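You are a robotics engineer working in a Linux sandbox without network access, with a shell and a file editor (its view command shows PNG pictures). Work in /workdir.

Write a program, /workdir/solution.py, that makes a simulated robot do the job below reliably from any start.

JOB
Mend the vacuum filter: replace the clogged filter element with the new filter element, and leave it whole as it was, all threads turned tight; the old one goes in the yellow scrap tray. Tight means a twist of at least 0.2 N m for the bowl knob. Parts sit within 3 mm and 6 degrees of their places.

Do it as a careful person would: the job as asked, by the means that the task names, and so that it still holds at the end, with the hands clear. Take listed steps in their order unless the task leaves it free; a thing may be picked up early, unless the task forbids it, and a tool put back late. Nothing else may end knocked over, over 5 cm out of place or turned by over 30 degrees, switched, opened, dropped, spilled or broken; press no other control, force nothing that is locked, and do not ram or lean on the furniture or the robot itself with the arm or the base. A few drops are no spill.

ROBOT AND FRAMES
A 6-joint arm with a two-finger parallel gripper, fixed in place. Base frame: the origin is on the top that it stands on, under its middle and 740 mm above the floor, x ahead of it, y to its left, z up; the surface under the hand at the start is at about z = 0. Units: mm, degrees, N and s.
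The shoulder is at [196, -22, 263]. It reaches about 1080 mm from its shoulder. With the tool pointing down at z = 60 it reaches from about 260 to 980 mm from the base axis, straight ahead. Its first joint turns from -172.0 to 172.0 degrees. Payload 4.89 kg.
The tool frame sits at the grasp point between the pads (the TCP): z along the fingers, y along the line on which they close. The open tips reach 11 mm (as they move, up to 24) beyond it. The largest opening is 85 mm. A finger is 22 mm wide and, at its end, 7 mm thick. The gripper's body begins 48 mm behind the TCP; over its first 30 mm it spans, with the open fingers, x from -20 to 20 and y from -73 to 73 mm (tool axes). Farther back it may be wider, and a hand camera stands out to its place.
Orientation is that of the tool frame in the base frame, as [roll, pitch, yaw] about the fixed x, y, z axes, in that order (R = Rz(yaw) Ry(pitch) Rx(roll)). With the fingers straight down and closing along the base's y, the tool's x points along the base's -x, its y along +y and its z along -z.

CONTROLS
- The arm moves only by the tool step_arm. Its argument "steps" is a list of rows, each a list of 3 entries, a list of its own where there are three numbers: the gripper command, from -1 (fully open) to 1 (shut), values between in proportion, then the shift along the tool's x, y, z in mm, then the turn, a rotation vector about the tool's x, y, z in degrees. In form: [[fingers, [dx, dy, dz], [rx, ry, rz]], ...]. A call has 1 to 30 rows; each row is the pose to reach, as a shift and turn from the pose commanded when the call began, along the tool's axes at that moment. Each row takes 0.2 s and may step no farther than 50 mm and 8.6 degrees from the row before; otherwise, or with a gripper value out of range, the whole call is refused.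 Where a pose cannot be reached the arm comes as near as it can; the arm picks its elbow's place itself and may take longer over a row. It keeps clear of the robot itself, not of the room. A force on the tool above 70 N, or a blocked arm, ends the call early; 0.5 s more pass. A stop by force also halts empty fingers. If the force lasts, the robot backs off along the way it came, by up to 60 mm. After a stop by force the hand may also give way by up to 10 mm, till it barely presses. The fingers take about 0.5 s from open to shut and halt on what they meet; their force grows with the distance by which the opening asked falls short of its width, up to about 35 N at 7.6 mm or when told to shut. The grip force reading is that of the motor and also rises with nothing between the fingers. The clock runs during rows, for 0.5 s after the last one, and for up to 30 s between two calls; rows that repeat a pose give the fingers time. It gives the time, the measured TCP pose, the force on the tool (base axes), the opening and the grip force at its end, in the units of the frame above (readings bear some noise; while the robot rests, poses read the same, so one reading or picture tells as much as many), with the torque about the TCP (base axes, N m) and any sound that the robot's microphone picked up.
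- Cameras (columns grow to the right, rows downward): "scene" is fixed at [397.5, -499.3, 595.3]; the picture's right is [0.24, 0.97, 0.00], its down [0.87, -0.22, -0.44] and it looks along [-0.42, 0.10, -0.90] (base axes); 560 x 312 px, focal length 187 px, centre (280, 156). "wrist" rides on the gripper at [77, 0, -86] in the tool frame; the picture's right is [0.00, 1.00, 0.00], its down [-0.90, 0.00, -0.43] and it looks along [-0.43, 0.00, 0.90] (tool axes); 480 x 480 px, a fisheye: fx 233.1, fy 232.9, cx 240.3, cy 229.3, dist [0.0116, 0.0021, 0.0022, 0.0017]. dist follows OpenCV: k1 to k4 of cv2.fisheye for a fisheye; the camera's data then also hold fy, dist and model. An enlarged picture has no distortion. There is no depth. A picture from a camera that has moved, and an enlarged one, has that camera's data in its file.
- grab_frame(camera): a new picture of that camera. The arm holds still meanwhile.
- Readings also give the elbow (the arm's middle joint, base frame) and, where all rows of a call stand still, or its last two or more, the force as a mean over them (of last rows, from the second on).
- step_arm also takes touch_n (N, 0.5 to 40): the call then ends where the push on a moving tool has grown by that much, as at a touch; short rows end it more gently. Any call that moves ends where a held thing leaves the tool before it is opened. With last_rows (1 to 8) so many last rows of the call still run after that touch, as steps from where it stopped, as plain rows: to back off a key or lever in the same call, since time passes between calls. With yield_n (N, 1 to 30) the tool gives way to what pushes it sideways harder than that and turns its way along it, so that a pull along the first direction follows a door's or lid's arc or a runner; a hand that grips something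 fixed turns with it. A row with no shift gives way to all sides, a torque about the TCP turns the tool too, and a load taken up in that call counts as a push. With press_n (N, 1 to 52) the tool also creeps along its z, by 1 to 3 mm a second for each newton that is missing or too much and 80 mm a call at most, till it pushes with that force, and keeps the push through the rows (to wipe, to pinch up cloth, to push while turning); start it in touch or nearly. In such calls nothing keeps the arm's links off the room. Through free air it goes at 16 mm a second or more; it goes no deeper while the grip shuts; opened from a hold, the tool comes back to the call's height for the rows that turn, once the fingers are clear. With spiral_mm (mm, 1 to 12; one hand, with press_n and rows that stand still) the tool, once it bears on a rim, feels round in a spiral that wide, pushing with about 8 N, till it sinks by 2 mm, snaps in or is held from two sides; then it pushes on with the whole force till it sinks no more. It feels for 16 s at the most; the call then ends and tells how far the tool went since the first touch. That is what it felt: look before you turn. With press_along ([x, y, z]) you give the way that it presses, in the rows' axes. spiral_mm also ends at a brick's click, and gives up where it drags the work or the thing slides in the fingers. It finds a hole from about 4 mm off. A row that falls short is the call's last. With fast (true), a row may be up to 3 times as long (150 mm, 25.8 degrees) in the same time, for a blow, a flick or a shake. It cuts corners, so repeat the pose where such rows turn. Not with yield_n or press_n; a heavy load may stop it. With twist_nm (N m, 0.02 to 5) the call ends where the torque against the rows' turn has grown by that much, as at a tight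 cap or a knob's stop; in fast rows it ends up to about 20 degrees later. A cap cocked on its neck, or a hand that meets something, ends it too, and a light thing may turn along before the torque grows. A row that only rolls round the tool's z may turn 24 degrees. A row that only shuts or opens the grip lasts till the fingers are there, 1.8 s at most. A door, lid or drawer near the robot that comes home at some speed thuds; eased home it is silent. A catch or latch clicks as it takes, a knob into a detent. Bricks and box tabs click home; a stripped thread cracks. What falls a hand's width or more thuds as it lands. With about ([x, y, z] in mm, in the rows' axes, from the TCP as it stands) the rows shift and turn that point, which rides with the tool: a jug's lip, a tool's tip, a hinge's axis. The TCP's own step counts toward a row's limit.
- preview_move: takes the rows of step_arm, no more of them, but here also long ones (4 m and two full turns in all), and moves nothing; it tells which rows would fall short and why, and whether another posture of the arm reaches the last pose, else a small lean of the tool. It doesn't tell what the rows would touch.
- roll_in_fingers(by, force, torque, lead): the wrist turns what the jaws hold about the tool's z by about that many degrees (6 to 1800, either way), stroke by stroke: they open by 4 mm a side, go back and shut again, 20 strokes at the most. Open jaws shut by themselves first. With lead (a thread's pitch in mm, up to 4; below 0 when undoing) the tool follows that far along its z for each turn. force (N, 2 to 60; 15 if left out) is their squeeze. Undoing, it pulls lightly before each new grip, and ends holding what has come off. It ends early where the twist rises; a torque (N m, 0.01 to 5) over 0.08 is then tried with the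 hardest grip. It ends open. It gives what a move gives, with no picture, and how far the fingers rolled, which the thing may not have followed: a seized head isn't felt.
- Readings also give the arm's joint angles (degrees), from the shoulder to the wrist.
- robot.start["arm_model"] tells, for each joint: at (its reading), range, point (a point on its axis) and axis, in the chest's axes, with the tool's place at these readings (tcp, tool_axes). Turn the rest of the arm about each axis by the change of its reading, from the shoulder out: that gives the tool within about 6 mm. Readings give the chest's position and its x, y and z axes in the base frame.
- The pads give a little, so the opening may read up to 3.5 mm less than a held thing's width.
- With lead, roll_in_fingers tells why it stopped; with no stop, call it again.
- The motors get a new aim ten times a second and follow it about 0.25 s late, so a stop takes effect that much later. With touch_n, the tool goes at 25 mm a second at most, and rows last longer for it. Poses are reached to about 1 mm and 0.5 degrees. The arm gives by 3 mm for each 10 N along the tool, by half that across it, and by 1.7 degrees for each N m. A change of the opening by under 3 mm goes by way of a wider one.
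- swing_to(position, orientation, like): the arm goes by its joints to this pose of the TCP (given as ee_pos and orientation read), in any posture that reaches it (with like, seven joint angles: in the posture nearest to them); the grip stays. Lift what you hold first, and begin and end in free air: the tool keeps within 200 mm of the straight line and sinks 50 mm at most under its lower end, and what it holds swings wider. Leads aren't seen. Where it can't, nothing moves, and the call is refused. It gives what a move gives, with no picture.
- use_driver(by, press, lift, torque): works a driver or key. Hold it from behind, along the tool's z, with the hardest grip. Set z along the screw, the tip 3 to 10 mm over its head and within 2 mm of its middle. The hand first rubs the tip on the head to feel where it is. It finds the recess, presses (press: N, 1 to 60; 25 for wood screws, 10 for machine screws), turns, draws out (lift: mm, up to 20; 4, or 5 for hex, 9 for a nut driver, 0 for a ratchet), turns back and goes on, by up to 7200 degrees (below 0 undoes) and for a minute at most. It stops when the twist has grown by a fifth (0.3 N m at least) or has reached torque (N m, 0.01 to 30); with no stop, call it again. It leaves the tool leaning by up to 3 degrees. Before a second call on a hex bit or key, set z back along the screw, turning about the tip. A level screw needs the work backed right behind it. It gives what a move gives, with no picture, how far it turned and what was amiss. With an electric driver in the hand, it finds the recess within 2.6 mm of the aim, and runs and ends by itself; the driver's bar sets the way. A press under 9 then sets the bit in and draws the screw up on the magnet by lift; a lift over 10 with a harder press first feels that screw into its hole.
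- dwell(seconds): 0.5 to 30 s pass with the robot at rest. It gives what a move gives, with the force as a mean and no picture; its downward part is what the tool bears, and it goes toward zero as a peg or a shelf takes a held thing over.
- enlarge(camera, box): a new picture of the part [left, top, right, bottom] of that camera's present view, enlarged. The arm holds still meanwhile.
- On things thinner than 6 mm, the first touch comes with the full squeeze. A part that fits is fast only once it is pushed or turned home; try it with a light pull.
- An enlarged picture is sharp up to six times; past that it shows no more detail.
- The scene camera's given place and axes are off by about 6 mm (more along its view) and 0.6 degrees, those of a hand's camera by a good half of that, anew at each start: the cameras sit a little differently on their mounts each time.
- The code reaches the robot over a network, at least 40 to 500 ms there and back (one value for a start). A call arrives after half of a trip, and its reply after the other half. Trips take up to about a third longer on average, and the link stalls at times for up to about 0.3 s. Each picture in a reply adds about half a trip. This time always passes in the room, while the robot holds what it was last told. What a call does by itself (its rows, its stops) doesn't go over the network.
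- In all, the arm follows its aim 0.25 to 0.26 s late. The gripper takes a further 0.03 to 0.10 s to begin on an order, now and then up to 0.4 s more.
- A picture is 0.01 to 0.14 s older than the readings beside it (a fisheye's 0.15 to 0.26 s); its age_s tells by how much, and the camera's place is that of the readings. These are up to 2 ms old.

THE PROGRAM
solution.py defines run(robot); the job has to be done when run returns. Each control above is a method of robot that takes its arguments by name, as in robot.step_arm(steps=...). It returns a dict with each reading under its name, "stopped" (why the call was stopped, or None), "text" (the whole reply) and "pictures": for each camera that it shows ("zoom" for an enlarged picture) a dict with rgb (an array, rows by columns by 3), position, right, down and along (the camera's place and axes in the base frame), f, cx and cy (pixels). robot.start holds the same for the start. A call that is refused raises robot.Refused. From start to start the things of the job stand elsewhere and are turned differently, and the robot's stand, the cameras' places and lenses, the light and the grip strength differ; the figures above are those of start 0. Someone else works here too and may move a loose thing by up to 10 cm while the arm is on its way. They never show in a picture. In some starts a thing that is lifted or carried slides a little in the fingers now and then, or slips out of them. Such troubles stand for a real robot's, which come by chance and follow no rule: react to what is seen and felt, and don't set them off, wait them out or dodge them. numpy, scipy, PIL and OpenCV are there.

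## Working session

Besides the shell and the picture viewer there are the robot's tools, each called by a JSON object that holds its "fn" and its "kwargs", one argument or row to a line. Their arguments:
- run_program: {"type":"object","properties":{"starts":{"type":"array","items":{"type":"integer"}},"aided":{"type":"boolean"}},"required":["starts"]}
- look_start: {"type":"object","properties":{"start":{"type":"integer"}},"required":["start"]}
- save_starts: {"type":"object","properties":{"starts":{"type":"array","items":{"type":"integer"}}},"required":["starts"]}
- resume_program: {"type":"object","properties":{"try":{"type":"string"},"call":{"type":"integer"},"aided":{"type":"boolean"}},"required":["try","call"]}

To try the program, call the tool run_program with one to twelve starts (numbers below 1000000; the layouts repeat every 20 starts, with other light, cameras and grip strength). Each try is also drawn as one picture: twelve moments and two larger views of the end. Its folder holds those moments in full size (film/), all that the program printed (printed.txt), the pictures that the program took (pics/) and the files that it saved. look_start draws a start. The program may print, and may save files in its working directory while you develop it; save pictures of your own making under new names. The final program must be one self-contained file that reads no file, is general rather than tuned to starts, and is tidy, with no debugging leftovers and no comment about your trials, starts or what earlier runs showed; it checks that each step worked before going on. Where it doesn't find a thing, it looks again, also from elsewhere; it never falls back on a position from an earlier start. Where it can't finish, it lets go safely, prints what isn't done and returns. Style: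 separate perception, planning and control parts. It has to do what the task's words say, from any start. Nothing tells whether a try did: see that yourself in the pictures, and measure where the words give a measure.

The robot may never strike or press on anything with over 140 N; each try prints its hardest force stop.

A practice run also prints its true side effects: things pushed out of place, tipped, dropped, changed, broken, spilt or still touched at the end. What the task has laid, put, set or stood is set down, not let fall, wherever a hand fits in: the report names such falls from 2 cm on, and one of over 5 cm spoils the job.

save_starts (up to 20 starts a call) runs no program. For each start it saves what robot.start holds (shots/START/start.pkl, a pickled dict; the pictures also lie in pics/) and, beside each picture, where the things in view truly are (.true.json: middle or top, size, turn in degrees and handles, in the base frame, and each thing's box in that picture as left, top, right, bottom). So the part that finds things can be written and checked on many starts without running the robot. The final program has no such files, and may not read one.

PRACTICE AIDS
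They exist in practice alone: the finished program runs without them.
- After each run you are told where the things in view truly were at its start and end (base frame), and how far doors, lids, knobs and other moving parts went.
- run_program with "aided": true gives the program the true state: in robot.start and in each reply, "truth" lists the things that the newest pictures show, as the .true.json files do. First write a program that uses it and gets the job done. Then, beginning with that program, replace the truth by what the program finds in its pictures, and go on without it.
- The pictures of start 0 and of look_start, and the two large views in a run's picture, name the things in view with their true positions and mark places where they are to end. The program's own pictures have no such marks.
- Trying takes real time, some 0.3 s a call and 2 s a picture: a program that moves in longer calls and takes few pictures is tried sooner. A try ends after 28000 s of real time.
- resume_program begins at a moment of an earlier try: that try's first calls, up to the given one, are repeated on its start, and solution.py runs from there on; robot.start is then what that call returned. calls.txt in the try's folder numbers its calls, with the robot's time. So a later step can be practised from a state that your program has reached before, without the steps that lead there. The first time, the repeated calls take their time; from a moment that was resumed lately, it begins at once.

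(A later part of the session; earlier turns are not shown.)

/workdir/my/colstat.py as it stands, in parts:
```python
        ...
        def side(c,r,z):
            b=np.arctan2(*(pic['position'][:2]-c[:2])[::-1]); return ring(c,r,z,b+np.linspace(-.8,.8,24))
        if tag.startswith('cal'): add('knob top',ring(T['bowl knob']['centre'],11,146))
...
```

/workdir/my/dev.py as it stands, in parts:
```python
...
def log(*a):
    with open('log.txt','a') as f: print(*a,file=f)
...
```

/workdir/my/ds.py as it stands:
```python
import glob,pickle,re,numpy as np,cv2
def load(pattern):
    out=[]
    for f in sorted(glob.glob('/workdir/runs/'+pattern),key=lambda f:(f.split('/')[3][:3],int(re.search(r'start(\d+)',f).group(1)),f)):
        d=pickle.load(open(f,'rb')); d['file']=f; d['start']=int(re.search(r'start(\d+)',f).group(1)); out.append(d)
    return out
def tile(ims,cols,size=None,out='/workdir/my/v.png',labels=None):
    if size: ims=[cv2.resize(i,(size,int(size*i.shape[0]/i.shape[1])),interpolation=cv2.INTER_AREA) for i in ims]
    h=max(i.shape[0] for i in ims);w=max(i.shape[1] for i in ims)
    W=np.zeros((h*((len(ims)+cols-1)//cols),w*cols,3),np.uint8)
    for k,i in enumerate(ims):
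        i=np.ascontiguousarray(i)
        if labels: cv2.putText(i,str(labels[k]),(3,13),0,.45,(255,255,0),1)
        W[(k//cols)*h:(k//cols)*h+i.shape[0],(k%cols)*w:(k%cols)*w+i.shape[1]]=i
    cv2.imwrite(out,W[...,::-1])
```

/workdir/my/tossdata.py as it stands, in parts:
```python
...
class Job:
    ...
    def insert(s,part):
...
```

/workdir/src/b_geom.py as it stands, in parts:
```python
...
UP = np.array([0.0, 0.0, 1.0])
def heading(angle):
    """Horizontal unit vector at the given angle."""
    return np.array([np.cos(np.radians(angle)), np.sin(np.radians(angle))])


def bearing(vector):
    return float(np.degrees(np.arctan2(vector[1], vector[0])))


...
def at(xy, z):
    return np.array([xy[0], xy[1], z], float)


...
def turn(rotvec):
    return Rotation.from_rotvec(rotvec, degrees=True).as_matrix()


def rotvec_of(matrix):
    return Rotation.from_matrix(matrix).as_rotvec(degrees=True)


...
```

View /workdir/my/v.png

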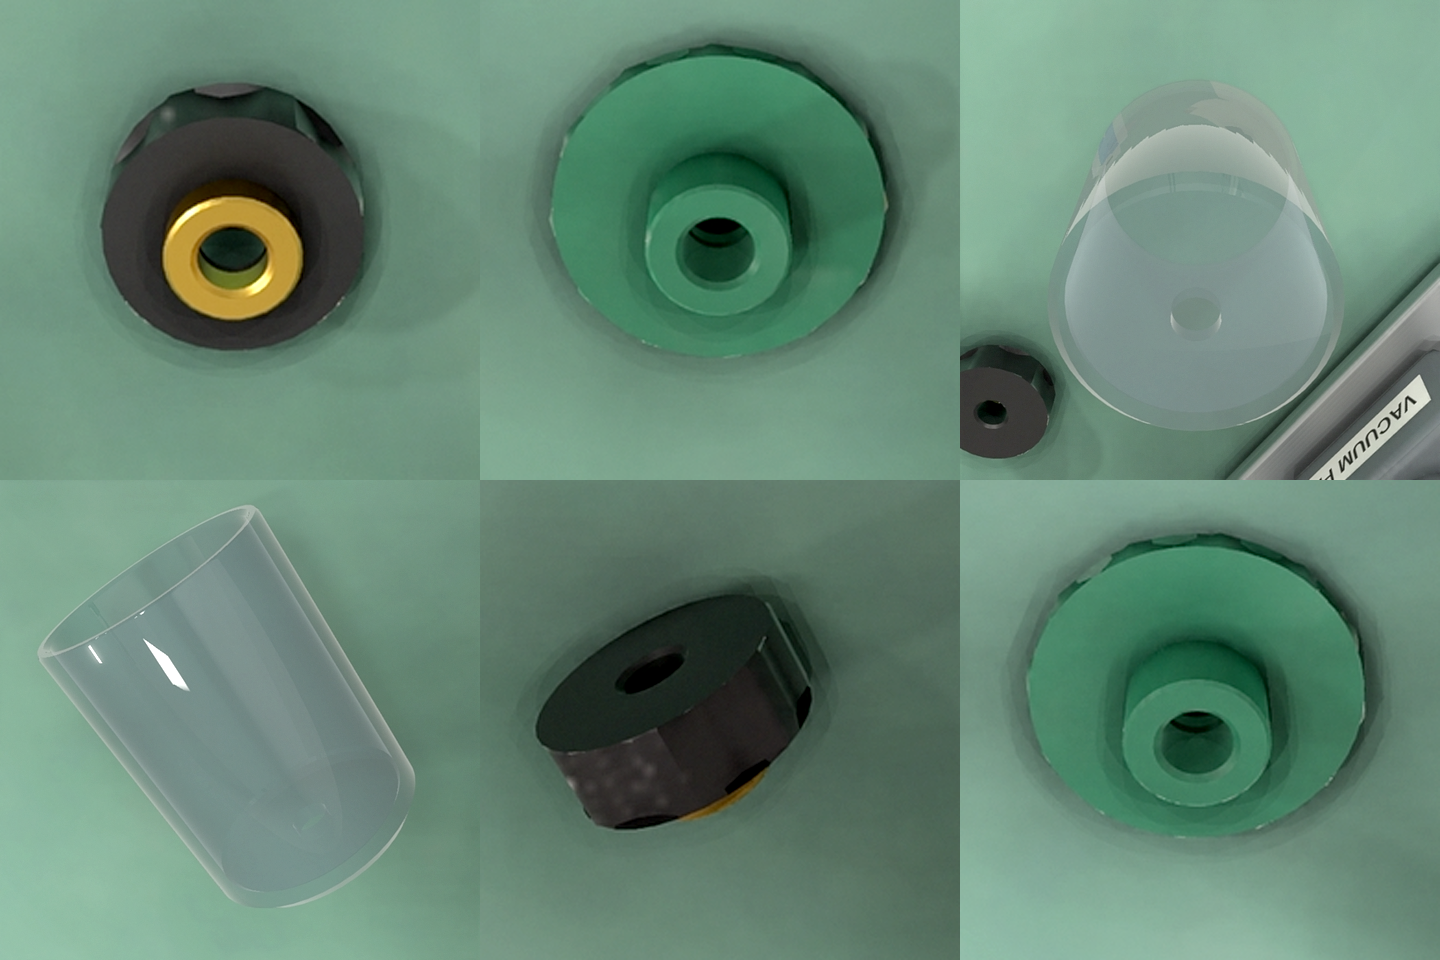

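```bash
cd /workdir && cat > src/c_parts.py <<'E'


# ======================================================================================
# The parts
# ======================================================================================

@dataclass(frozen=True)
class Colour:
    """Log red/green, log blue/green and log brightness, all relative to the bench mat."""
    middle: tuple
    spread: tuple

    def fit(self, colours):
        off = (colours - np.float32(self.middle)) / np.float32(self.spread)
        return np.exp(-0.5 * np.minimum((off ** 2).sum(-1), 6.0) ** 2)


MAT = Colour((0.02, 0.0, -0.2), (0.10, 0.07, 1.1))
BLACK = Colour((0.28, 0.13, -0.85), (0.17, 0.14, 0.75))
GLOSSY_BLACK = Colour((0.17, 0.07, -1.0), (0.28, 0.16, 0.70))
WHITE = Colour((0.29, 0.07, 0.2), (0.14, 0.11, 0.80))
BROWN = Colour((0.48, -0.14, -0.7), (0.17, 0.17, 0.90))
CLEAR = Colour((0.13, 0.125, 0.0), (0.13, 0.075, 0.70))
GREEN = Colour((-0.38, -0.14, -0.5), (0.24, 0.20, 1.0))
RED = Colour((1.35, 0.0, -0.5), (0.70, 0.35, 1.0))
BRASS = Colour((0.55, -0.75, -0.3), (0.35, 0.65, 1.4))
STEEL = Colour((0.22, 0.11, 0.3), (0.25, 0.18, 1.1))
YELLOW = Colour((0.56, -1.15, -0.1), (0.28, 0.65, 1.3))
BLUE = Colour((-0.35, 0.72, 0.0), (0.50, 0.36, 1.2))


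@dataclass(frozen=True)
class Drum:
    """One cylindrical section of a part; heights count from the part's foot."""
    radius: float
    bottom: float
    top: float
    side: Colour
    face: Colour


@dataclass(frozen=True)
class Part:
    name: str
    drums: tuple
    rims: tuple             # (radius, height) of the circles that show as edges
    seat: float             # height of its foot in the assembled filter
    hold: float             # height of the fingertips above its foot when held upright
    bore: float             # radius of its hole
    reversible: bool = False
    clear: bool = False
    rests: tuple = (0.0, 90.0, 180.0)   # tilts at which it can rest on the bench

    @property
    def height(self):
        return self.drums[-1].top

    @property
    def radius(self):
        return max(drum.radius for drum in self.drums)

    def depth_below_centre(self, tilt):
        """How far the lowest point lies under the centre when the axis is tilted."""
        c, s = heading(tilt)
        return max(drum.radius * abs(s) + (self.height / 2.0 - z) * c
                   for drum in self.drums for z in (drum.bottom, drum.top))


def element(name, pleats):
    drums = (Drum(20.0, 0.0, 4.0, GLOSSY_BLACK, BLACK), Drum(19.5, 4.0, 52.0, pleats, pleats),
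             Drum(20.0, 52.0, 56.0, GLOSSY_BLACK, BLACK))
    return Part(name, drums, ((20.0, 0.0), (20.0, 56.0), (9.0, 0.0), (9.0, 56.0)),
                seat=40.0, hold=41.0, bore=9.0, reversible=True)


OLD_ELEMENT = element("clogged element", BROWN)
NEW_ELEMENT = element("new element", WHITE)
BAFFLE = Part("baffle plate", (Drum(22.0, 0.0, 4.0, GREEN, GREEN), Drum(9.0, 4.0, 15.0, GREEN, GREEN)),
              ((22.0, 0.0), (22.0, 4.0), (9.0, 4.0), (9.0, 15.0), (4.7, 0.0), (4.7, 15.0)),
              seat=96.0, hold=6.5, bore=4.7, rests=(0.0, 156.0, 180.0))
BOWL = Part("bowl", (Drum(28.5, 0.0, 76.0, CLEAR, CLEAR),),
            ((28.5, 0.0), (28.5, 76.0), (5.0, 76.0)), seat=40.0, hold=48.0, bore=0.0, clear=True)
RING = Part("sealing ring", (Drum(13.0, 0.0, 12.0, RED, RED),),
            ((13.0, 0.0), (13.0, 12.0), (4.7, 0.0), (4.7, 12.0)),
            seat=116.0, hold=2.0, bore=4.7, reversible=True)
KNOB = Part("knob", (Drum(8.5, 0.0, 5.0, BRASS, BRASS), Drum(17.0, 5.0, 18.0, GLOSSY_BLACK, BLACK)),
            ((8.5, 0.0), (17.0, 5.0), (17.0, 18.0), (4.7, 0.0), (4.7, 18.0)),
            seat=128.0, hold=3.0, bore=4.7)
ROD_END = Part("rod", (Drum(4.0, 0.0, 13.2, STEEL, STEEL), Drum(3.2, 13.2, 14.0, STEEL, STEEL)),
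               ((4.0, 13.2), (3.2, 14.0)), seat=130.0, hold=0.0, bore=0.0)

ROD_TOP = ROD_END.seat + ROD_END.height


@dataclass
class Pose:
    """Where a part is: its centre, and its axis from the foot to the top."""
    centre: np.ndarray
    axis: np.ndarray
    score: float = 0.0

    @property
    def tilt(self):
        return float(np.degrees(np.arccos(np.clip(self.axis[2], -1.0, 1.0))))

    @property
    def axes(self):
        first = np.cross(self.axis, UP if abs(self.axis[2]) < 0.9 else [1.0, 0.0, 0.0])
        first /= np.linalg.norm(first)
        return np.stack([first, np.cross(self.axis, first), self.axis], axis=1)


def standing(part, xy, foot):
    return Pose(at(xy, foot + part.height / 2.0), UP)
E
cat > src/d_see.py <<'E'


# ======================================================================================
# Perception: pictures
# ======================================================================================

def log_colours(rgb, blur):
    logs = np.log(cv2.GaussianBlur(rgb.astype(np.float32), (0, 0), blur) + 6.0)
    return np.dstack([logs[..., 0] - logs[..., 1], logs[..., 2] - logs[..., 1], logs.mean(axis=2)])


def mat_colour(rgb):
    """Colour of the green bench mat, the reference that takes out the light's cast."""
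    colours = log_colours(rgb, 1.0).reshape(-1, 3)
    green = (np.abs(colours - [-0.33, -0.17, 4.5]) < [0.19, 0.19, 1.0]).all(axis=1)
    return np.median(colours[green], axis=0) if green.mean() > 0.02 else None


def sample(image, pixels):
    """Interpolated values of an image at an array of pixel positions; zero outside."""
    flat = np.float32(pixels).reshape(-1, 2)
    padded = np.vstack([flat, np.zeros((-len(flat) % 1024, 2), np.float32)]).reshape(-1, 1024, 2)
    values = cv2.remap(image, padded, None, cv2.INTER_LINEAR)
    return values.reshape(-1, *image.shape[2:])[:len(flat)].reshape(*pixels.shape[:-1], *image.shape[2:])


class Lens:
    """Place and projection of a camera. The mount is a correction in the camera's own axes."""

    def __init__(self, picture, mount=np.zeros(6)):
        axes = np.stack([picture["right"], picture["down"], picture["along"]], axis=1).astype(float)
        self.eye = np.array(picture["position"], float) + axes @ mount[:3]
        self.axes = axes @ turn(mount[3:])
        self.focal = np.array([picture["f"], picture.get("fy", picture["f"])], float)
        self.middle = np.array([picture["cx"], picture["cy"]], float) - 0.5
        self.bend = picture["dist"] if picture.get("model") == "fisheye" else None
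        self.size = np.array(picture["rgb"].shape[1::-1])

    def project(self, points):
        local = (np.asarray(points, float) - self.eye) @ self.axes
        if self.bend is None:
            return self.middle + self.focal * local[..., :2] / np.maximum(local[..., 2:], 1e-3)
        off = np.hypot(local[..., :1], local[..., 1:2]) + 1e-9
        angle = np.arctan2(off, local[..., 2:])
        bent = angle * np.polyval([*self.bend[::-1], 1.0], angle ** 2)
        return self.middle + self.focal * bent * local[..., :2] / off

    def scale(self, point):
        """Pixels per mm at a point."""
        return float(self.focal[0] / np.linalg.norm(point - self.eye))

    def shows(self, pixels, margin=2.0):
        return ((pixels > margin) & (pixels < self.size - 1 - margin)).all(axis=-1)


class View(Lens):
    """A picture, with its colours and edges."""

    EDGE_WEIGHTS = np.float32([2.5, 3.5, 1.0])

    def __init__(self, picture, mat, mount=np.zeros(6)):
        super().__init__(picture, mount)
        self.rgb = picture["rgb"]
        self.colours = log_colours(self.rgb, 0.8) - np.float32(mat)
        self._edges = {}

    def edges(self, blur):
        """Structure tensor of the colour steps, scaled to the height of a step."""
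        blur = round(max(blur, 0.8) * 2.0) / 2.0
        if blur not in self._edges:
            smooth = cv2.GaussianBlur(self.colours, (0, 0), blur) * self.EDGE_WEIGHTS
            dy, dx = (slope * 2.5 * np.hypot(blur, 1.2) for slope in np.gradient(smooth, axis=(0, 1)))
            self._edges[blur] = np.float32(np.dstack([(dx * dx).sum(2), (dx * dy).sum(2), (dy * dy).sum(2)]))
        return self._edges[blur]

    def steps(self, pixels, normals, blur):
        """Height of the colour step along the normals, and at right angles to them."""
        xx, xy, yy = np.moveaxis(sample(self.edges(blur), pixels), -1, 0)
        nx, ny = np.float32(normals[..., 0]), np.float32(normals[..., 1])
        across = np.maximum(xx * nx * nx + 2.0 * xy * nx * ny + yy * ny * ny, 0.0)
        return np.sqrt(across), np.sqrt(np.maximum(xx + yy - across, 0.0))


# ======================================================================================
# Perception: matching a part's shape to pictures
# ======================================================================================

def first_hits(part, eye, rays):
    """Where rays in the part's own axes meet it: distance, and the colour found there."""
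    nearest = np.full(len(rays), np.inf)
    colours = np.full(len(rays), None, object)
    flat = np.maximum((rays[:, :2] ** 2).sum(1), 1e-12)
    closest = -(rays[:, :2] @ eye[:2]) / flat
    climb = np.where(np.abs(rays[:, 2]) < 1e-9, 1e-9, rays[:, 2])
    for drum in part.drums:
        inside = closest ** 2 - (eye[:2] @ eye[:2] - drum.radius ** 2) / flat
        half = np.sqrt(np.maximum(inside, 0.0))
        ends = np.sort([(drum.bottom - eye[2]) / climb, (drum.top - eye[2]) / climb], axis=0)
        enter, leave = np.maximum(closest - half, ends[0]), np.minimum(closest + half, ends[1])
        hit = (inside > 0.0) & (enter < leave) & (enter < nearest)
        nearest[hit] = enter[hit]
        colours[hit] = np.where(ends[0] > closest - half, drum.face, drum.side)[hit]
    return nearest, colours


def outline(part, pose, eye, spacing):
    """Points and directions of the edges that a part shows to an eye."""
    axes, foot = pose.axes, pose.centre - pose.axis * part.height / 2.0
    eye = axes.T @ (eye - foot)
    points, tangents = [], []
    for radius, z in part.rims:
        c, s = heading(np.linspace(0.0, 360.0, max(10, int(6.3 * radius / spacing)), endpoint=False))
        points.append(np.stack([radius * c, radius * s, np.full_like(c, z)], axis=1))
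        tangents.append(np.stack([-s, c, np.zeros_like(c)], axis=1))
    for drum in part.drums:
        if np.hypot(*eye[:2]) > 1.3 * drum.radius and drum.top - drum.bottom > 5.0:
            half = np.degrees(np.arccos(drum.radius / np.hypot(*eye[:2])))
            heights = np.arange(drum.bottom + spacing / 2.0, drum.top, spacing)
            for angle in (bearing(eye) - half, bearing(eye) + half):
                points.append(np.array([at(drum.radius * heading(angle), z) for z in heights]).reshape(-1, 3))
                tangents.append(np.tile(UP, (len(heights), 1)))
    points, tangents = np.vstack(points), np.vstack(tangents)
    ranges = np.linalg.norm(points - eye, axis=1)
    seen = part.clear | (first_hits(part, eye, (points - eye) / ranges[:, None])[0] > ranges - 0.7)
    return foot + points[seen] @ axes.T, tangents[seen] @ axes.T


def surface(part, pose, eye):
    """Points spread over the visible surface, grouped by their colour."""
    axes, foot = pose.axes, pose.centre - pose.axis * part.height / 2.0
    eye = axes.T @ (eye - foot)
    sight = Pose(UP * part.height / 2.0, UP * part.height / 2.0 - eye)
    sight.axis = sight.axis / np.linalg.norm(sight.axis)
    reach = np.hypot(part.radius, part.height / 2.0)
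    index = np.arange(110) + 0.5
    disc = (reach * np.sqrt(index / len(index)) * heading(137.5 * index)).T
    rays = sight.centre + disc @ sight.axes[:, :2].T - eye
    ranges, colours = first_hits(part, eye, rays)
    hit = np.isfinite(ranges)
    points, colours = eye + rays[hit] * ranges[hit, None], colours[hit]
    solid = np.hypot(points[:, 0], points[:, 1]) > part.bore
    return {colour: foot + points[solid & (colours == colour)] @ axes.T for colour in set(colours[solid])}


def edge_normals(view, points, tangents):
    along = view.project(points + 0.1 * tangents) - view.project(points)
    length = np.linalg.norm(along, axis=1, keepdims=True) + 1e-9
    return along[:, ::-1] * [-1.0, 1.0] / length, length[:, 0] / (0.1 * view.scale(points.mean(0)))


def shifted_pixels(view, points, shifts):
    """Pixels of the points under each of many small horizontal shifts."""
    base = view.project(points)
    slopes = np.stack([view.project(points + step) - base for step in np.eye(3)[:2]])
    return np.float32(base + np.tensordot(shifts, slopes, 1))


def likeness(view, part, pose, shifts=np.zeros((1, 2)), slack=0.5, hidden=None):
    """How well edges and colours in the view agree with a pose (0 to 1), for each shift."""
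    points, tangents = outline(part, pose, view.eye, max(2.0, part.radius / 5.0))
    if hidden:
        keep = ~hidden(points)
        points, tangents = points[keep], tangents[keep]
    normals, lengths = edge_normals(view, points, tangents)
    across, along = view.steps(shifted_pixels(view, points, shifts), normals, slack * view.scale(pose.centre))
    faintest = 0.05 if part.clear else 0.12
    edges = (np.maximum(across - along, 0.0) / (across + faintest)) @ lengths / lengths.sum()
    fits, weights = [], []
    for colour, spots in surface(part, pose, view.eye).items():
        spots = spots[~hidden(spots)] if hidden else spots
        if len(spots):
            fits.append(colour.fit(sample(view.colours, shifted_pixels(view, spots, shifts))).mean(axis=1))
            weights.append(np.sqrt(len(spots)))
    return edges * np.average(np.array(fits) + 0.1, axis=0, weights=weights) / 1.1 if fits else 0.0 * edges


def edge_offsets(view, part, pose, reach, hidden=None):
    """Outline points, their normals in the picture, and how far off the nearest edge lies."""
    points, tangents = outline(part, pose, view.eye, 1.2)
    normals, lengths = edge_normals(view, points, tangents)
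    scale = view.scale(pose.centre)
    pixels = view.project(points)
    offsets = np.linspace(-1.0, 1.0, 25) * max(reach * scale, 2.0)
    across, along = view.steps(pixels[:, None] + offsets[:, None] * normals[:, None], normals[:, None],
                               0.25 * scale)
    strength = np.maximum(across - along, 0.0)
    peak = (across[:, 1:-1] >= across[:, :-2]) & (across[:, 1:-1] > across[:, 2:])
    merit = strength / (strength + 0.1) * np.exp(-0.7 * (offsets / offsets[-1]) ** 2)
    best = (merit[:, 1:-1] * peak).argmax(axis=1) + 1
    rows = np.arange(len(points))
    left, middle, right = (across[rows, best + i] for i in (-1, 0, 1))
    fine = np.clip(0.5 * (left - right) / np.minimum(left - 2.0 * middle + right, -1e-9), -0.5, 0.5)
    weights = merit[rows, best] * peak[rows, best - 1] * lengths * view.shows(pixels)
    if hidden:
        weights = weights * ~hidden(points)
    return points, normals / scale, (offsets[best] + fine * (offsets[1] - offsets[0])) / scale, weights


def refine(views, part, prior, give=(5.0, 5.0, 1.5), sway=2.0, reach=2.5, hidden=None):
    """Fit a pose to the edges. Give (mm) and sway (degrees) tell how far the prior may be off."""
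    pose, total = Pose(prior.centre, prior.axis), np.zeros(6)
    stiffness = np.diag(1.0 / np.r_[give, np.radians(np.broadcast_to(sway, 3))] ** 2)
    for search in np.geomspace(reach, 0.8, 6):
        normal, pull = stiffness.copy(), -stiffness @ total
        for view in views:
            points, normals, offsets, weights = edge_offsets(view, part, pose, search, hidden)
            moves = [*np.eye(3), *(np.cross(axis, points - pose.centre) for axis in np.eye(3))]
            base = view.project(points)
            slopes = np.stack([((view.project(points + 0.01 * move) - base) * normals).sum(1) / 0.01
                               for move in moves], axis=1)
            noise = 0.5 + 2.0 / view.scale(pose.centre)
            weights = weights / (1.0 + (offsets / (0.4 * search)) ** 2) / noise ** 2
            normal += slopes.T @ (slopes * weights[:, None])
            pull += slopes.T @ (offsets * weights)
        total += np.linalg.solve(normal, pull)
        pose = Pose(prior.centre + total[:3], turn(np.degrees(total[3:])) @ prior.axis)
    pose.score = float(np.mean([likeness(view, part, pose, hidden=hidden)[0] for view in views]))
    return pose


def resting_poses(part, xy, floor, tilts):
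    for tilt in tilts:
        if part.reversible and tilt > 90.0:
            continue
        directions = range(0, 180 if part.reversible else 360, 12 if tilt == 90.0 else 45)
        for direction in directions if tilt % 180.0 else [0.0]:
            c, s = heading(tilt)
            yield Pose(at(xy, floor + part.depth_below_centre(tilt)), at(s * heading(direction), c))


def recognise(views, part, xy, floor, span, tilts=None, give=1.5):
    """Best pose of a part that rests at about the given height within span of xy."""
    step = max(min(part.radius / 8.0, 2.5), 1.0)
    ticks = np.arange(-round(span / step), round(span / step) + 1) * step
    shifts = np.array([(x, y) for x in ticks for y in ticks if np.hypot(x, y) <= span + 1.0])
    found = []
    for tilt in tilts or part.rests:
        guesses = []
        for pose in resting_poses(part, xy, floor, [tilt]):
            scores = likeness(views[-1], part, pose, shifts, slack=0.5 * step)
            guesses.append(Pose(pose.centre + at(shifts[scores.argmax()], 0.0), pose.axis, scores.max()))
        for guess in sorted(guesses, key=lambda pose: -pose.score)[:3]:
            sway = (2.0, 2.0, 20.0) if tilt % 180.0 else 2.0
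            found.append(refine(views, part, guess, (5.0, 5.0, give), sway, reach=max(2.5, 1.5 * step)))
    return max(found, key=lambda pose: pose.score)


def solve_mount(sightings, height):
    """Correction of the hand camera's mount, from several sightings of one fixed point.

    Each sighting is an uncorrected lens and the place where that lens saw the point.
    """
    def misses(values):
        result = [values[:3] / 3.0, values[3:6] / 0.3]
        for lens, seen in sightings:
            local = lens.axes.T @ (seen - lens.eye)
            miss = lens.eye + lens.axes @ (values[:3] + turn(values[3:6]) @ local) - at(values[6:], height)
            ray = (seen - lens.eye) / np.linalg.norm(local)
            result.append((miss - 0.92 * (miss @ ray) * ray) / (np.linalg.norm(local) / 1000.0))
        return np.concatenate(result)

    start = np.r_[np.zeros(6), np.mean([seen[:2] for _, seen in sightings], axis=0)]
    values = optimize.least_squares(misses, start, loss="soft_l1", f_scale=2.0).x
    return values[:6], values[6:], float(np.abs(misses(values)[6:]).max())
E
cat > my/P.py <<'E'
"""dev: load the source modules into one namespace, plus dataset helpers"""
import sys,glob,time,itertools
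sys.path.insert(0,'/workdir/my')
from ds import load,tile
exec(compile(''.join(open(f).read() for f in sorted(glob.glob('/workdir/src/*.py'))),'/workdir/my/all.py','exec'))
open('/workdir/my/all.py','w').write(''.join(open(f).read() for f in sorted(glob.glob('/workdir/src/*.py'))))
np.set_printoptions(precision=2,suppress=True,linewidth=200)
KEY={'knobb':(KNOB,'bowl knob'),'rings':(RING,'sealing ring'),'bowlf':(BOWL,'filter bowl'),'plateb':(BAFFLE,'baffle plate'),'elementc':(OLD_ELEMENT,'clogged filter element'),'elementn':(NEW_ELEMENT,'new filter element')}
def runs(pattern):
    for run,g in itertools.groupby(load(pattern),key=lambda d:d['file'].split('/')[3]): yield run,list(g)
def draw(view,part,pose,col=(255,255,0),im=None):
    im=view.rgb.copy() if im is None else im
    P,_=outline(part,pose,view.eye,1.5)
    for u,v in view.project(P): cv2.circle(im,(int(round(u*4)),int(round(v*4))),3,col,-1,shift=2)
    return im
def calib(g,verbose=False):
    mat=mat_colour(g[0]['pic']['rgb']); S=[]
    for d in g:
        if not d['tag'].startswith('cal'): continue
        v=View(d['pic'],mat); c=np.array(d['truth']['bowl knob']['centre'])
        p=recognise([v],KNOB,c[:2],128,12,[0.],give=3.)
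        p=refine([v],KNOB,standing(KNOB,p.centre,p.centre[2]-9),(3,3,5),.2,reach=1.5)
        S.append((v,p.centre))
        if verbose: print('  ',p.centre-c,round(p.score,2))
    if not S: return mat,None,None,None
    m,xy,worst=solve_mount(S,137.)
    return mat,m,xy-c[:2],worst
E
cat > my/t.py <<'E'
from P import *
for run,g in runs('01[124]_*/d*.pkl'):
    t=time.time(); mat,m,e,w=calib(g,run.endswith('start0')); print(run,m,e,round(w,1),round(time.time()-t,1))
E
cd my && python t.py
```

```text
   [  0.14   6.28 -12.75] 0.67
   [  0.51   7.05 -10.16] 0.68
   [  7.6   -4.94 -10.13] 0.69
   [ -6.27  -5.13 -10.12] 0.69
   [ -4.86  -5.02 -10.52] 0.65
011_start0 [-6.13 -2.98 -9.88 -0.84  0.17  0.15] [ 0.63 -0.99] 1.7 1.2
011_start1 [ 3.77 -4.05 -2.46 -0.77  0.2   0.03] [-0.54 -0.7 ] 1.5 1.0
011_start2 [ 1.05 -6.14 -6.25 -0.5  -0.12 -0.07] [1.13 0.43] 1.3 1.3
011_start3 [ 0.38 -1.81 -0.08 -0.74  0.08  0.05] [1.11 0.76] 1.7 1.1
011_start5 [ 1.88 -0.16  0.26 -0.4   0.14  0.02] [1.42 0.02] 1.0 1.0
011_start6 [ 1.25 -1.4  -3.02 -0.74  0.28  0.1 ] [0.25 1.07] 1.3 1.0
011_start7 [ 3.71  0.8   1.75 -0.81  0.18  0.03] [1.65 0.56] 1.6 1.0
011_start8 [ 1.46 -1.63 -7.52 -0.69 -0.17 -0.1 ] [-1.1   0.15] 1.1 1.0
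011_start9 [-0.93 -5.89 -5.29 -0.71 -0.07 -0.02] [-0.87 -1.14] 1.7 1.0
011_start10 [-0.42 -3.83  1.82 -1.06  0.35  0.14] [-0.58 -1.39] 1.3 1.0
011_start11 [ 0.42 -3.36 -9.57 -0.63 -0.58 -0.2 ] [-0.83 -1.08] 1.7 1.2
011_start24 [ 0.87 -1.73  1.89 -0.85  0.15  0.03] [-1.63  0.5 ] 1.7 1.0
012_start12 [ 1.48 -6.23 -5.78 -0.83  0.01 -0.01] [-0.88  1.37] 1.7 1.0
012_start13 [-0.61 -0.13  1.37 -0.82  0.1   0.06] [ 0.54 -0.99] 1.1 1.0
012_start14 [-0.57 -4.81 -4.2  -0.39  0.26  0.12] [-2.08  0.36] 2.7 1.0
012_start17 [-0.86 -0.05 -8.57 -0.31  0.22  0.1 ] [-0.79  0.52] 1.1 1.1
012_start18 [ 3.26 -2.27 -2.84 -0.73  0.29  0.06] [ 0.95 -0.18] 1.6 1.0
012_start19 [-1.9  -1.97 -5.32 -0.64  0.04  0.05] [ 0.48 -0.25] 1.6 1.0
012_start35 [-1.69  0.9  -1.37 -0.76  0.25  0.12] [0.59 0.86] 1.5 1.0
012_start36 [-1.2   0.11 -3.91 -0.71 -0.03 -0.01] [-0.87  0.68] 1.9 1.0
014_start1 [ 4.11 -3.02 -2.56 -0.44  0.06 -0.02] [-0.5  -0.87] 1.5 0.8
014_start5 [ 1.67  0.01  0.59 -0.34  0.21  0.07] [1.49 0.01] 1.0 0.8
014_start6 [ 1.6  -0.45 -2.64 -0.43  0.17  0.08] [0.24 1.05] 1.4 0.8
014_start9 [-0.56 -5.69 -4.89 -0.67 -0.19 -0.08] [-0.96 -1.03] 2.0 0.8
```

```bash
cd /workdir/my && cat > t.py <<'E'
from P import *
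ims=[]
for run,g in runs('011_start[0135]/d*.pkl'):
    mat=mat_colour(g[0]['pic']['rgb']); S=[]
    for d in g:
        if not d['tag'].startswith('cal'): continue
        v=View(d['pic'],mat); c=np.array(d['truth']['bowl knob']['centre'])
        p=recognise([v],KNOB,c[:2],128,12,[0.],give=3.)
        p=refine([v],KNOB,standing(KNOB,p.centre,p.centre[2]-9),(3,3,5),.2,reach=1.5)
        S.append((v,p.centre)); ims.append(draw(v,KNOB,p))
        R=Rotation.from_euler('xyz',d['ori'],degrees=True).as_matrix()
        print(R.T@(v.eye-d['pos']), R.T@v.axes[:,2]*10, d['pic']['age_s'])
    m,xy,w=solve_mount(S,137.)
    for v,seen in S:
        local=v.axes.T@(seen-v.eye); miss=v.eye+v.axes@(m[:3]+turn(m[3:])@local)-at(xy,137)
        print(run,local,v.axes.T@miss)
tile(ims[:8],4)
E
python t.py
```

```text
[ 76.99  -1.02 -86.64] [-4.28  0.    9.04] 0.165
[ 77.23  -1.14 -86.47] [-4.28  0.01  9.04] 0.167
[ 75.74   0.03 -86.47] [-4.3  -0.01  9.03] 0.156
[ 77.7    0.21 -86.1 ] [-4.32  0.02  9.02] 0.157
[ 77.37   0.87 -86.07] [-4.32 -0.    9.02] 0.183
011_start0 [  4.41 -21.46 236.85] [ 0.04 -0.64  3.98]
011_start0 [  4.49  14.6  166.31] [0.07 0.21 1.45]
011_start0 [  5.76  12.26 164.82] [0.08 0.13 1.44]
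011_start0 [  5.92  12.5  165.77] [0.08 0.15 1.45]
011_start0 [  4.74 -21.5  233.67] [-0.08 -0.2   1.71]
[ 77.87   1.09 -86.44] [-4.31 -0.01  9.02] 0.217
[ 77.65   0.91 -86.34] [-4.32 -0.01  9.02] 0.234
[ 77.16  -1.26 -86.43] [-4.31  0.01  9.03] 0.206
[ 75.29   0.76 -86.47] [-4.29 -0.03  9.03] 0.231
[ 75.77   0.51 -86.34] [-4.31 -0.01  9.03] 0.234
011_start1 [ -5.86 -19.7  227.7 ] [-0.16 -0.5   3.31]
011_start1 [ -3.86  13.93 159.04] [-0.14  0.25  0.73]
011_start1 [ -3.37  12.88 157.39] [ 0.   -0.1   0.76]
011_start1 [ -5.54  13.31 157.73] [0.07 0.24 0.84]
011_start1 [ -7.93 -20.72 227.98] [-0.11 -0.47  4.01]
[ 75.55   0.09 -86.64] [-4.31 -0.02  9.02] 0.179
[ 75.31   0.15 -86.2 ] [-4.3  -0.02  9.03] 0.172
[ 77.43   0.84 -86.57] [-4.29  0.02  9.03] 0.186
[ 77.16  -1.11 -86.27] [-4.3  -0.    9.03] 0.177
[ 77.59  -1.42 -86.37] [-4.3  -0.03  9.03] 0.17
011_start3 [  0.3  -21.95 225.48] [ 0.16 -0.24  3.08]
011_start3 [  1.38  10.33 155.21] [0.05 0.   0.42]
011_start3 [  0.1   12.08 154.46] [-0.06  0.14  0.21]
011_start3 [ -0.63  10.73 154.26] [0.03 0.06 0.36]
011_start3 [  0.41 -23.26 222.49] [-0.19 -0.72  3.36]
[ 76.06  -0.53 -86.77] [-4.3  -0.02  9.03] 0.167
[ 75.54  -0.48 -86.8 ] [-4.27 -0.02  9.04] 0.159
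[ 76.5    0.78 -86.2 ] [-4.32  0.01  9.02] 0.175
[ 77.67  -0.67 -86.3 ] [-4.3   0.02  9.03] 0.173
[ 77.79  -0.51 -86.3 ] [-4.3  -0.01  9.03] 0.159
011_start5 [ -1.23 -22.58 224.83] [ 0.07 -0.33  2.64]
011_start5 [ -2.44  10.43 154.54] [ 0.02 -0.1  -0.31]
011_start5 [ -0.96   9.82 153.43] [ 0.05  0.11 -0.02]
011_start5 [ -2.22  10.48 153.11] [-0.05  0.04 -0.09]
011_start5 [ -2.1  -21.85 225.94] [-0.15 -0.37  2.65]
```

View /workdir/my/v.png

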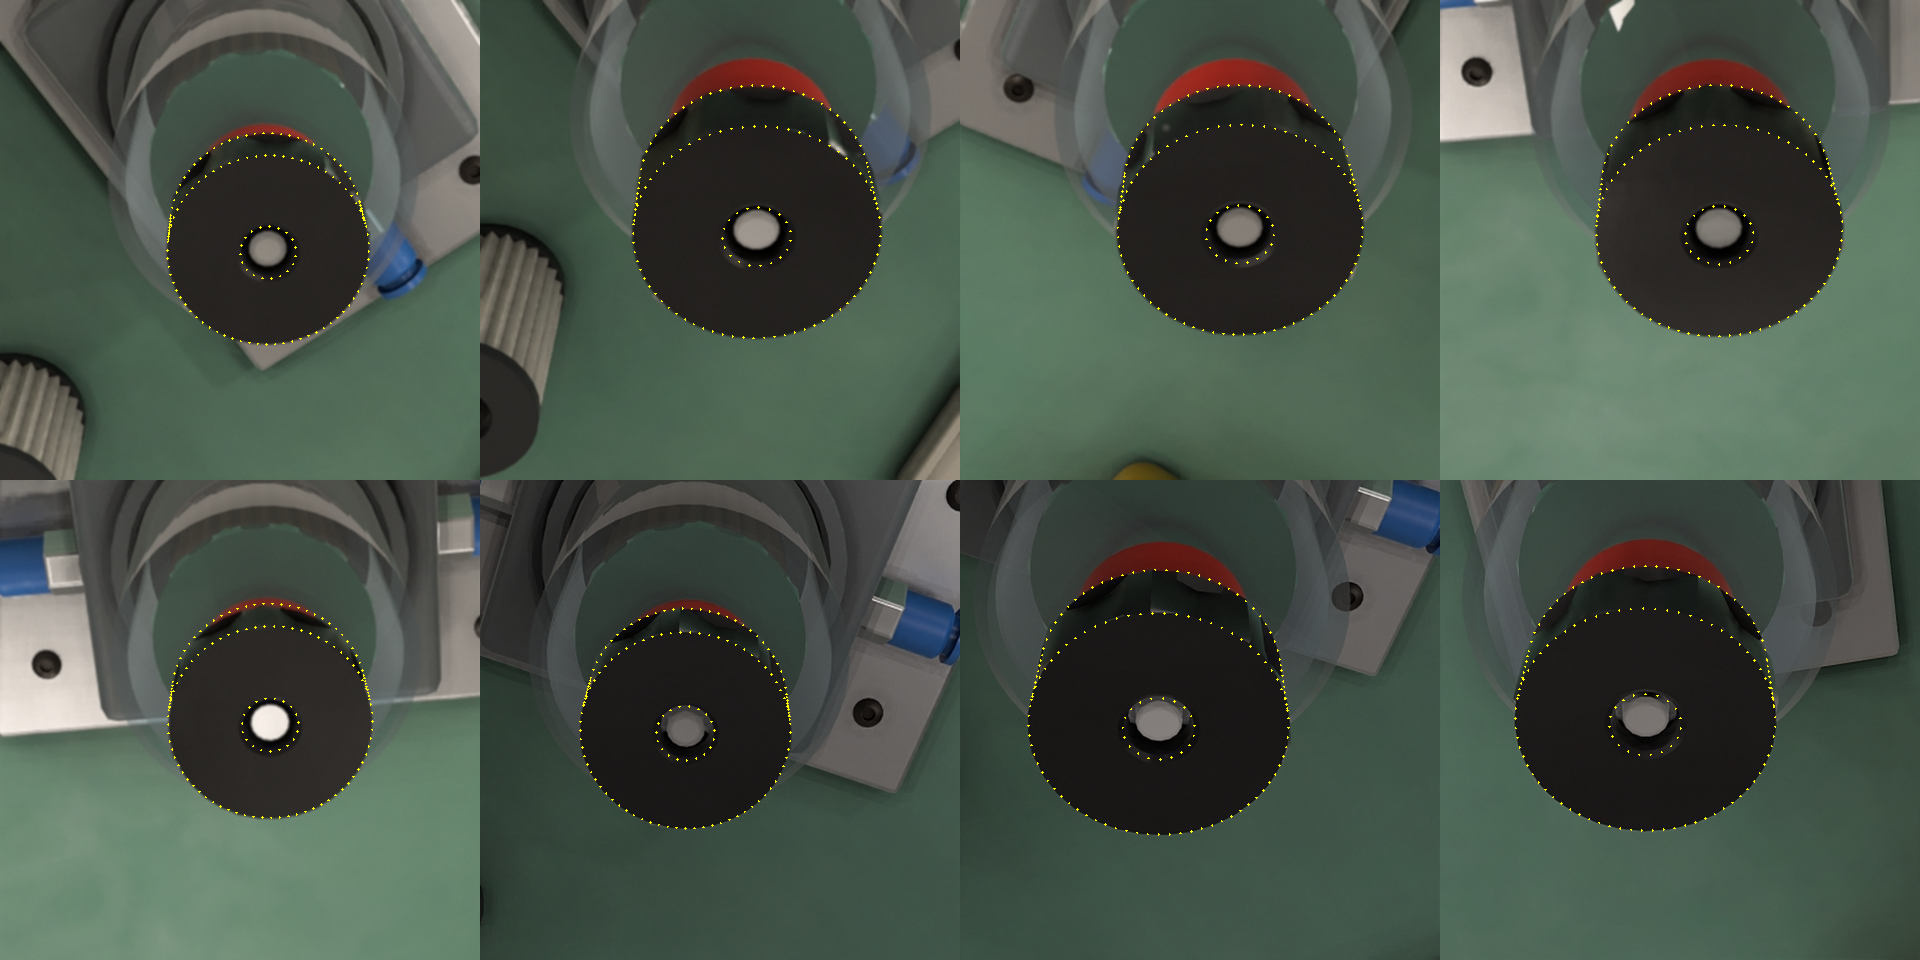

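```bash
cd /workdir/my && cat > t.py <<'E'
from P import *
for run,g in runs('01[1234]_*/d*.pkl'):
    A=[];B=[];Q=[]
    for d in g:
        if d['cam']=='scene': continue
        R=Rotation.from_euler('xyz',d['ori'],degrees=True).as_matrix()
        A.append(np.hstack([R,np.eye(3)[:,:2]])); B.append(d['pic']['position']-d['pos'])
        ax=np.stack([d['pic'][k] for k in('right','down','along')],1); Q.append(rotvec_of(R.T@ax@np.array([[0,1,0],[-.9033,0,-.4291],[-.4291,0,.9033]])))
    A=np.vstack(A);B=np.concatenate(B); x=np.linalg.lstsq(A,B,rcond=None)[0]
    r=(A@x-B).reshape(-1,3); e=calib(g)[2]
    print(run,len(g),x,'res',r.std(0),np.abs(r).max(0),'rot',np.mean(Q,0),np.std(Q,0),'axis-truth',e)
E
python t.py
```

```text
011_start0 10 [ 76.72  -0.14 -86.36   0.46  -1.01] res [0.17 0.2  0.21] [0.39 0.41 0.33] rot [-0.   -0.07 -0.05] [0.05 0.09 0.1 ] axis-truth [ 0.63 -0.99]
011_start1 10 [ 76.81   0.02 -86.37  -0.13  -1.42] res [0.15 0.21 0.11] [0.25 0.33 0.27] rot [-0.01 -0.09  0.06] [0.07 0.05 0.06] axis-truth [-0.54 -0.7 ]
011_start2 10 [ 76.69   0.05 -86.46   0.56   0.78] res [0.23 0.3  0.2 ] [0.39 0.56 0.36] rot [-0.02 -0.07 -0.01] [0.07 0.04 0.09] axis-truth [1.13 0.43]
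011_start3 10 [ 76.77  -0.04 -86.44   0.88   1.03] res [0.17 0.13 0.24] [0.26 0.22 0.56] rot [-0.   -0.07  0.08] [0.1  0.04 0.07] axis-truth [1.11 0.76]
011_start5 10 [ 76.66  -0.07 -86.51   1.01  -0.24] res [0.21 0.3  0.24] [0.38 0.64 0.36] rot [ 0.   -0.06  0.01] [0.08 0.08 0.1 ] axis-truth [1.42 0.02]
011_start6 10 [ 76.74  -0.06 -86.35   0.25   1.  ] res [0.25 0.44 0.25] [0.42 1.15 0.42] rot [ 0.04 -0.09  0.03] [0.05 0.07 0.09] axis-truth [0.25 1.07]
011_start7 10 [ 76.77  -0.02 -86.44   1.13   0.27] res [0.16 0.24 0.17] [0.25 0.46 0.33] rot [-0.01 -0.05  0.06] [0.06 0.07 0.06] axis-truth [1.65 0.56]
011_start8 10 [ 76.67  -0.13 -86.49  -1.18   0.45] res [0.33 0.42 0.35] [0.66 0.78 0.98] rot [-0.01 -0.06  0.06] [0.12 0.08 0.13] axis-truth [-1.1   0.15]
011_start9 10 [ 76.71   0.17 -86.55  -1.07  -1.2 ] res [0.27 0.29 0.24] [0.58 0.7  0.35] rot [ 0.02 -0.04  0.  ] [0.07 0.06 0.1 ] axis-truth [-0.87 -1.14]
011_start10 10 [ 76.79   0.   -86.44  -0.61  -1.16] res [0.2  0.23 0.25] [0.28 0.51 0.51] rot [ 0.   -0.05  0.01] [0.08 0.06 0.07] axis-truth [-0.58 -1.39]
011_start11 10 [ 76.88   0.09 -86.29  -0.35  -1.14] res [0.18 0.28 0.26] [0.32 0.5  0.62] rot [-0.01 -0.12  0.01] [0.07 0.06 0.08] axis-truth [-0.83 -1.08]
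011_start24 10 [ 76.74   0.15 -86.55  -1.44   0.35] res [0.39 0.17 0.12] [0.99 0.36 0.28] rot [ 0.01 -0.07  0.06] [0.12 0.06 0.07] axis-truth [-1.63  0.5 ]
012_start12 10 [ 76.75  -0.14 -86.44  -0.62   1.14] res [0.24 0.34 0.33] [0.4  0.96 0.84] rot [-0.01 -0.08 -0.07] [0.07 0.05 0.1 ] axis-truth [-0.88  1.37]
012_start13 10 [ 76.79   0.07 -86.31   0.44  -0.98] res [0.19 0.44 0.3 ] [0.34 0.98 0.61] rot [-0.03 -0.08 -0.02] [0.1  0.06 0.11] axis-truth [ 0.54 -0.99]
012_start14 10 [ 76.77   0.02 -86.66  -1.46   0.34] res [0.2  0.14 0.26] [0.38 0.25 0.44] rot [ 0.03 -0.06 -0.05] [0.06 0.07 0.05] axis-truth [-2.08  0.36]
012_start17 10 [ 76.78   0.07 -86.45  -1.08   0.13] res [0.22 0.12 0.27] [0.41 0.22 0.52] rot [ 0.01 -0.04  0.02] [0.11 0.09 0.07] axis-truth [-0.79  0.52]
012_start18 10 [ 76.69   0.13 -86.45   1.32  -0.17] res [0.2  0.28 0.19] [0.31 0.57 0.42] rot [ 0.02 -0.07  0.07] [0.04 0.06 0.08] axis-truth [ 0.95 -0.18]
012_start19 10 [ 76.64  -0.14 -86.4    0.96  -0.16] res [0.23 0.28 0.19] [0.43 0.61 0.39] rot [-0.   -0.02 -0.02] [0.11 0.08 0.09] axis-truth [ 0.48 -0.25]
012_start35 10 [ 76.8    0.02 -86.42   0.9    0.62] res [0.28 0.18 0.24] [0.57 0.32 0.38] rot [ 0.01 -0.03  0.03] [0.07 0.08 0.06] axis-truth [0.59 0.86]
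012_start36 10 [ 76.78   0.08 -86.46  -0.46   1.15] res [0.13 0.18 0.28] [0.23 0.29 0.53] rot [ 0.02 -0.05  0.06] [0.04 0.04 0.05] axis-truth [-0.87  0.68]
013_start0 70 [ 76.82   0.06 -86.35   0.48  -0.96] res [0.18 0.23 0.22] [0.42 0.7  0.82] rot [ 0.08 -0.08 -0.03] [0.06 0.05 0.04] axis-truth None
013_start2 48 [ 76.83  -0.13 -86.44   0.7    0.91] res [0.19 0.36 0.22] [0.51 1.35 0.86] rot [-0.   -0.09 -0.02] [0.07 0.08 0.04] axis-truth None
013_start7 74 [ 76.8    0.   -86.44   1.13   0.25] res [0.2 0.2 0.2] [0.5  0.58 0.59] rot [ 0.01 -0.01  0.07] [0.05 0.06 0.03] axis-truth None
014_start1 91 [ 76.76   0.05 -86.38  -0.15  -1.34] res [0.22 0.24 0.18] [0.55 0.81 0.45] rot [-0.06 -0.08  0.04] [0.06 0.08 0.05] axis-truth [-0.5  -0.87]
014_start5 79 [ 76.76   0.01 -86.42   1.05  -0.25] res [0.3  0.29 0.28] [0.79 0.77 0.92] rot [-0.02 -0.1   0.02] [0.07 0.09 0.07] axis-truth [1.49 0.01]
014_start6 116 [ 76.75  -0.03 -86.38   0.17   1.15] res [0.21 0.29 0.24] [0.8  0.88 0.85] rot [ 0.03 -0.07  0.06] [0.07 0.07 0.1 ] axis-truth [0.24 1.05]
014_start9 94 [ 76.82  -0.08 -86.52  -0.93  -0.91] res [0.27 0.23 0.21] [0.79 0.99 0.58] rot [-0.04 -0.09 -0.02] [0.07 0.07 0.11] axis-truth [-0.96 -1.03]
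```

```bash
cd /workdir/my && cat > t.py <<'E'
from P import *
import copy
C=np.array([[0,1,0],[-.9033,0,-.4291],[-.4291,0,.9033]]).T
out={0:[],1:[],2:[]}
for run,g in runs('01[124]_*/d*.pkl'):
    mat=mat_colour(g[0]['pic']['rgb']); S=[]
    for d in g:
        if not d['tag'].startswith('cal'): continue
        v=View(d['pic'],mat); c=np.array(d['truth']['bowl knob']['centre'])
        p=recognise([v],KNOB,c[:2],128,12,[0.],give=3.)
        p=refine([v],KNOB,standing(KNOB,p.centre,p.centre[2]-9),(3,3,5),.2,reach=1.5)
        S.append((v,v.axes.T@(p.centre-v.eye),d))
    for mode in(0,1,2):
        S2=[]
        for v,loc,d in S:
            v=copy.copy(v); R=Rotation.from_euler('xyz',d['ori'],degrees=True).as_matrix()
            if mode>=1: v.eye=d['pos']+R@[76.76,0,-86.43]
            if mode==2: v.axes=R@C
            S2.append((v,v.eye+v.axes@loc))
        m,xy,w=solve_mount(S2,137.)
        r=[]
        for v,seen in S2:
            local=v.axes.T@(seen-v.eye); miss=v.eye+v.axes@(m[:3]+turn(m[3:])@local)-at(xy,137); ray=(seen-v.eye)/np.linalg.norm(local)
            r.append([*(v.axes.T@(miss-(miss@ray)*ray))[:2],miss@ray])
        out[mode].append((m,xy-c[:2],np.array(r)))
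for mode,o in out.items():
    print(mode,'mount mean',np.mean([x[0] for x in o],0),'std',np.std([x[0] for x in o],0),'xy err std',np.std([x[1] for x in o],0))
    R=np.array([x[2] for x in o if len(x[2])==5]); print(R.mean(0).T,R.std(0).T,sep='\n')
E
python t.py
```

```text
0 mount mean [ 0.5  -2.32 -3.27 -0.66  0.08  0.03] std [2.18 2.22 3.53 0.19 0.2  0.08] xy err std [1.03 0.81]
[[ 0.05 -0.02 -0.01  0.05 -0.09]
 [-0.12  0.08  0.    0.07 -0.16]
 [ 3.25  0.51  0.84  0.59  3.34]]
[[0.13 0.12 0.08 0.1  0.15]
 [0.12 0.1  0.09 0.09 0.12]
 [0.5  0.53 0.49 0.51 0.78]]
1 mount mean [ 0.38 -2.17 -3.33 -0.6   0.12  0.05] std [2.34 2.31 3.51 0.21 0.23 0.1 ] xy err std [0.35 0.29]
[[ 0.11 -0.1   0.09  0.06 -0.18]
 [-0.15  0.   -0.01  0.16 -0.11]
 [ 3.32  0.61  0.71  0.61  3.31]]
[[0.16 0.1  0.12 0.11 0.1 ]
 [0.19 0.14 0.09 0.11 0.16]
 [0.52 0.64 0.55 0.51 0.88]]
2 mount mean [ 0.61 -2.32 -3.26 -0.72  0.03  0.01] std [2.23 2.3  3.53 0.23 0.18 0.08] xy err std [0.36 0.27]
[[ 0.05 -0.03  0.01  0.03 -0.07]
 [-0.12  0.06 -0.01  0.1  -0.17]
 [ 3.44  0.68  0.78  0.65  3.4 ]]
[[0.12 0.1  0.11 0.11 0.08]
 [0.13 0.12 0.08 0.11 0.13]
 [0.44 0.61 0.5  0.49 0.85]]
```

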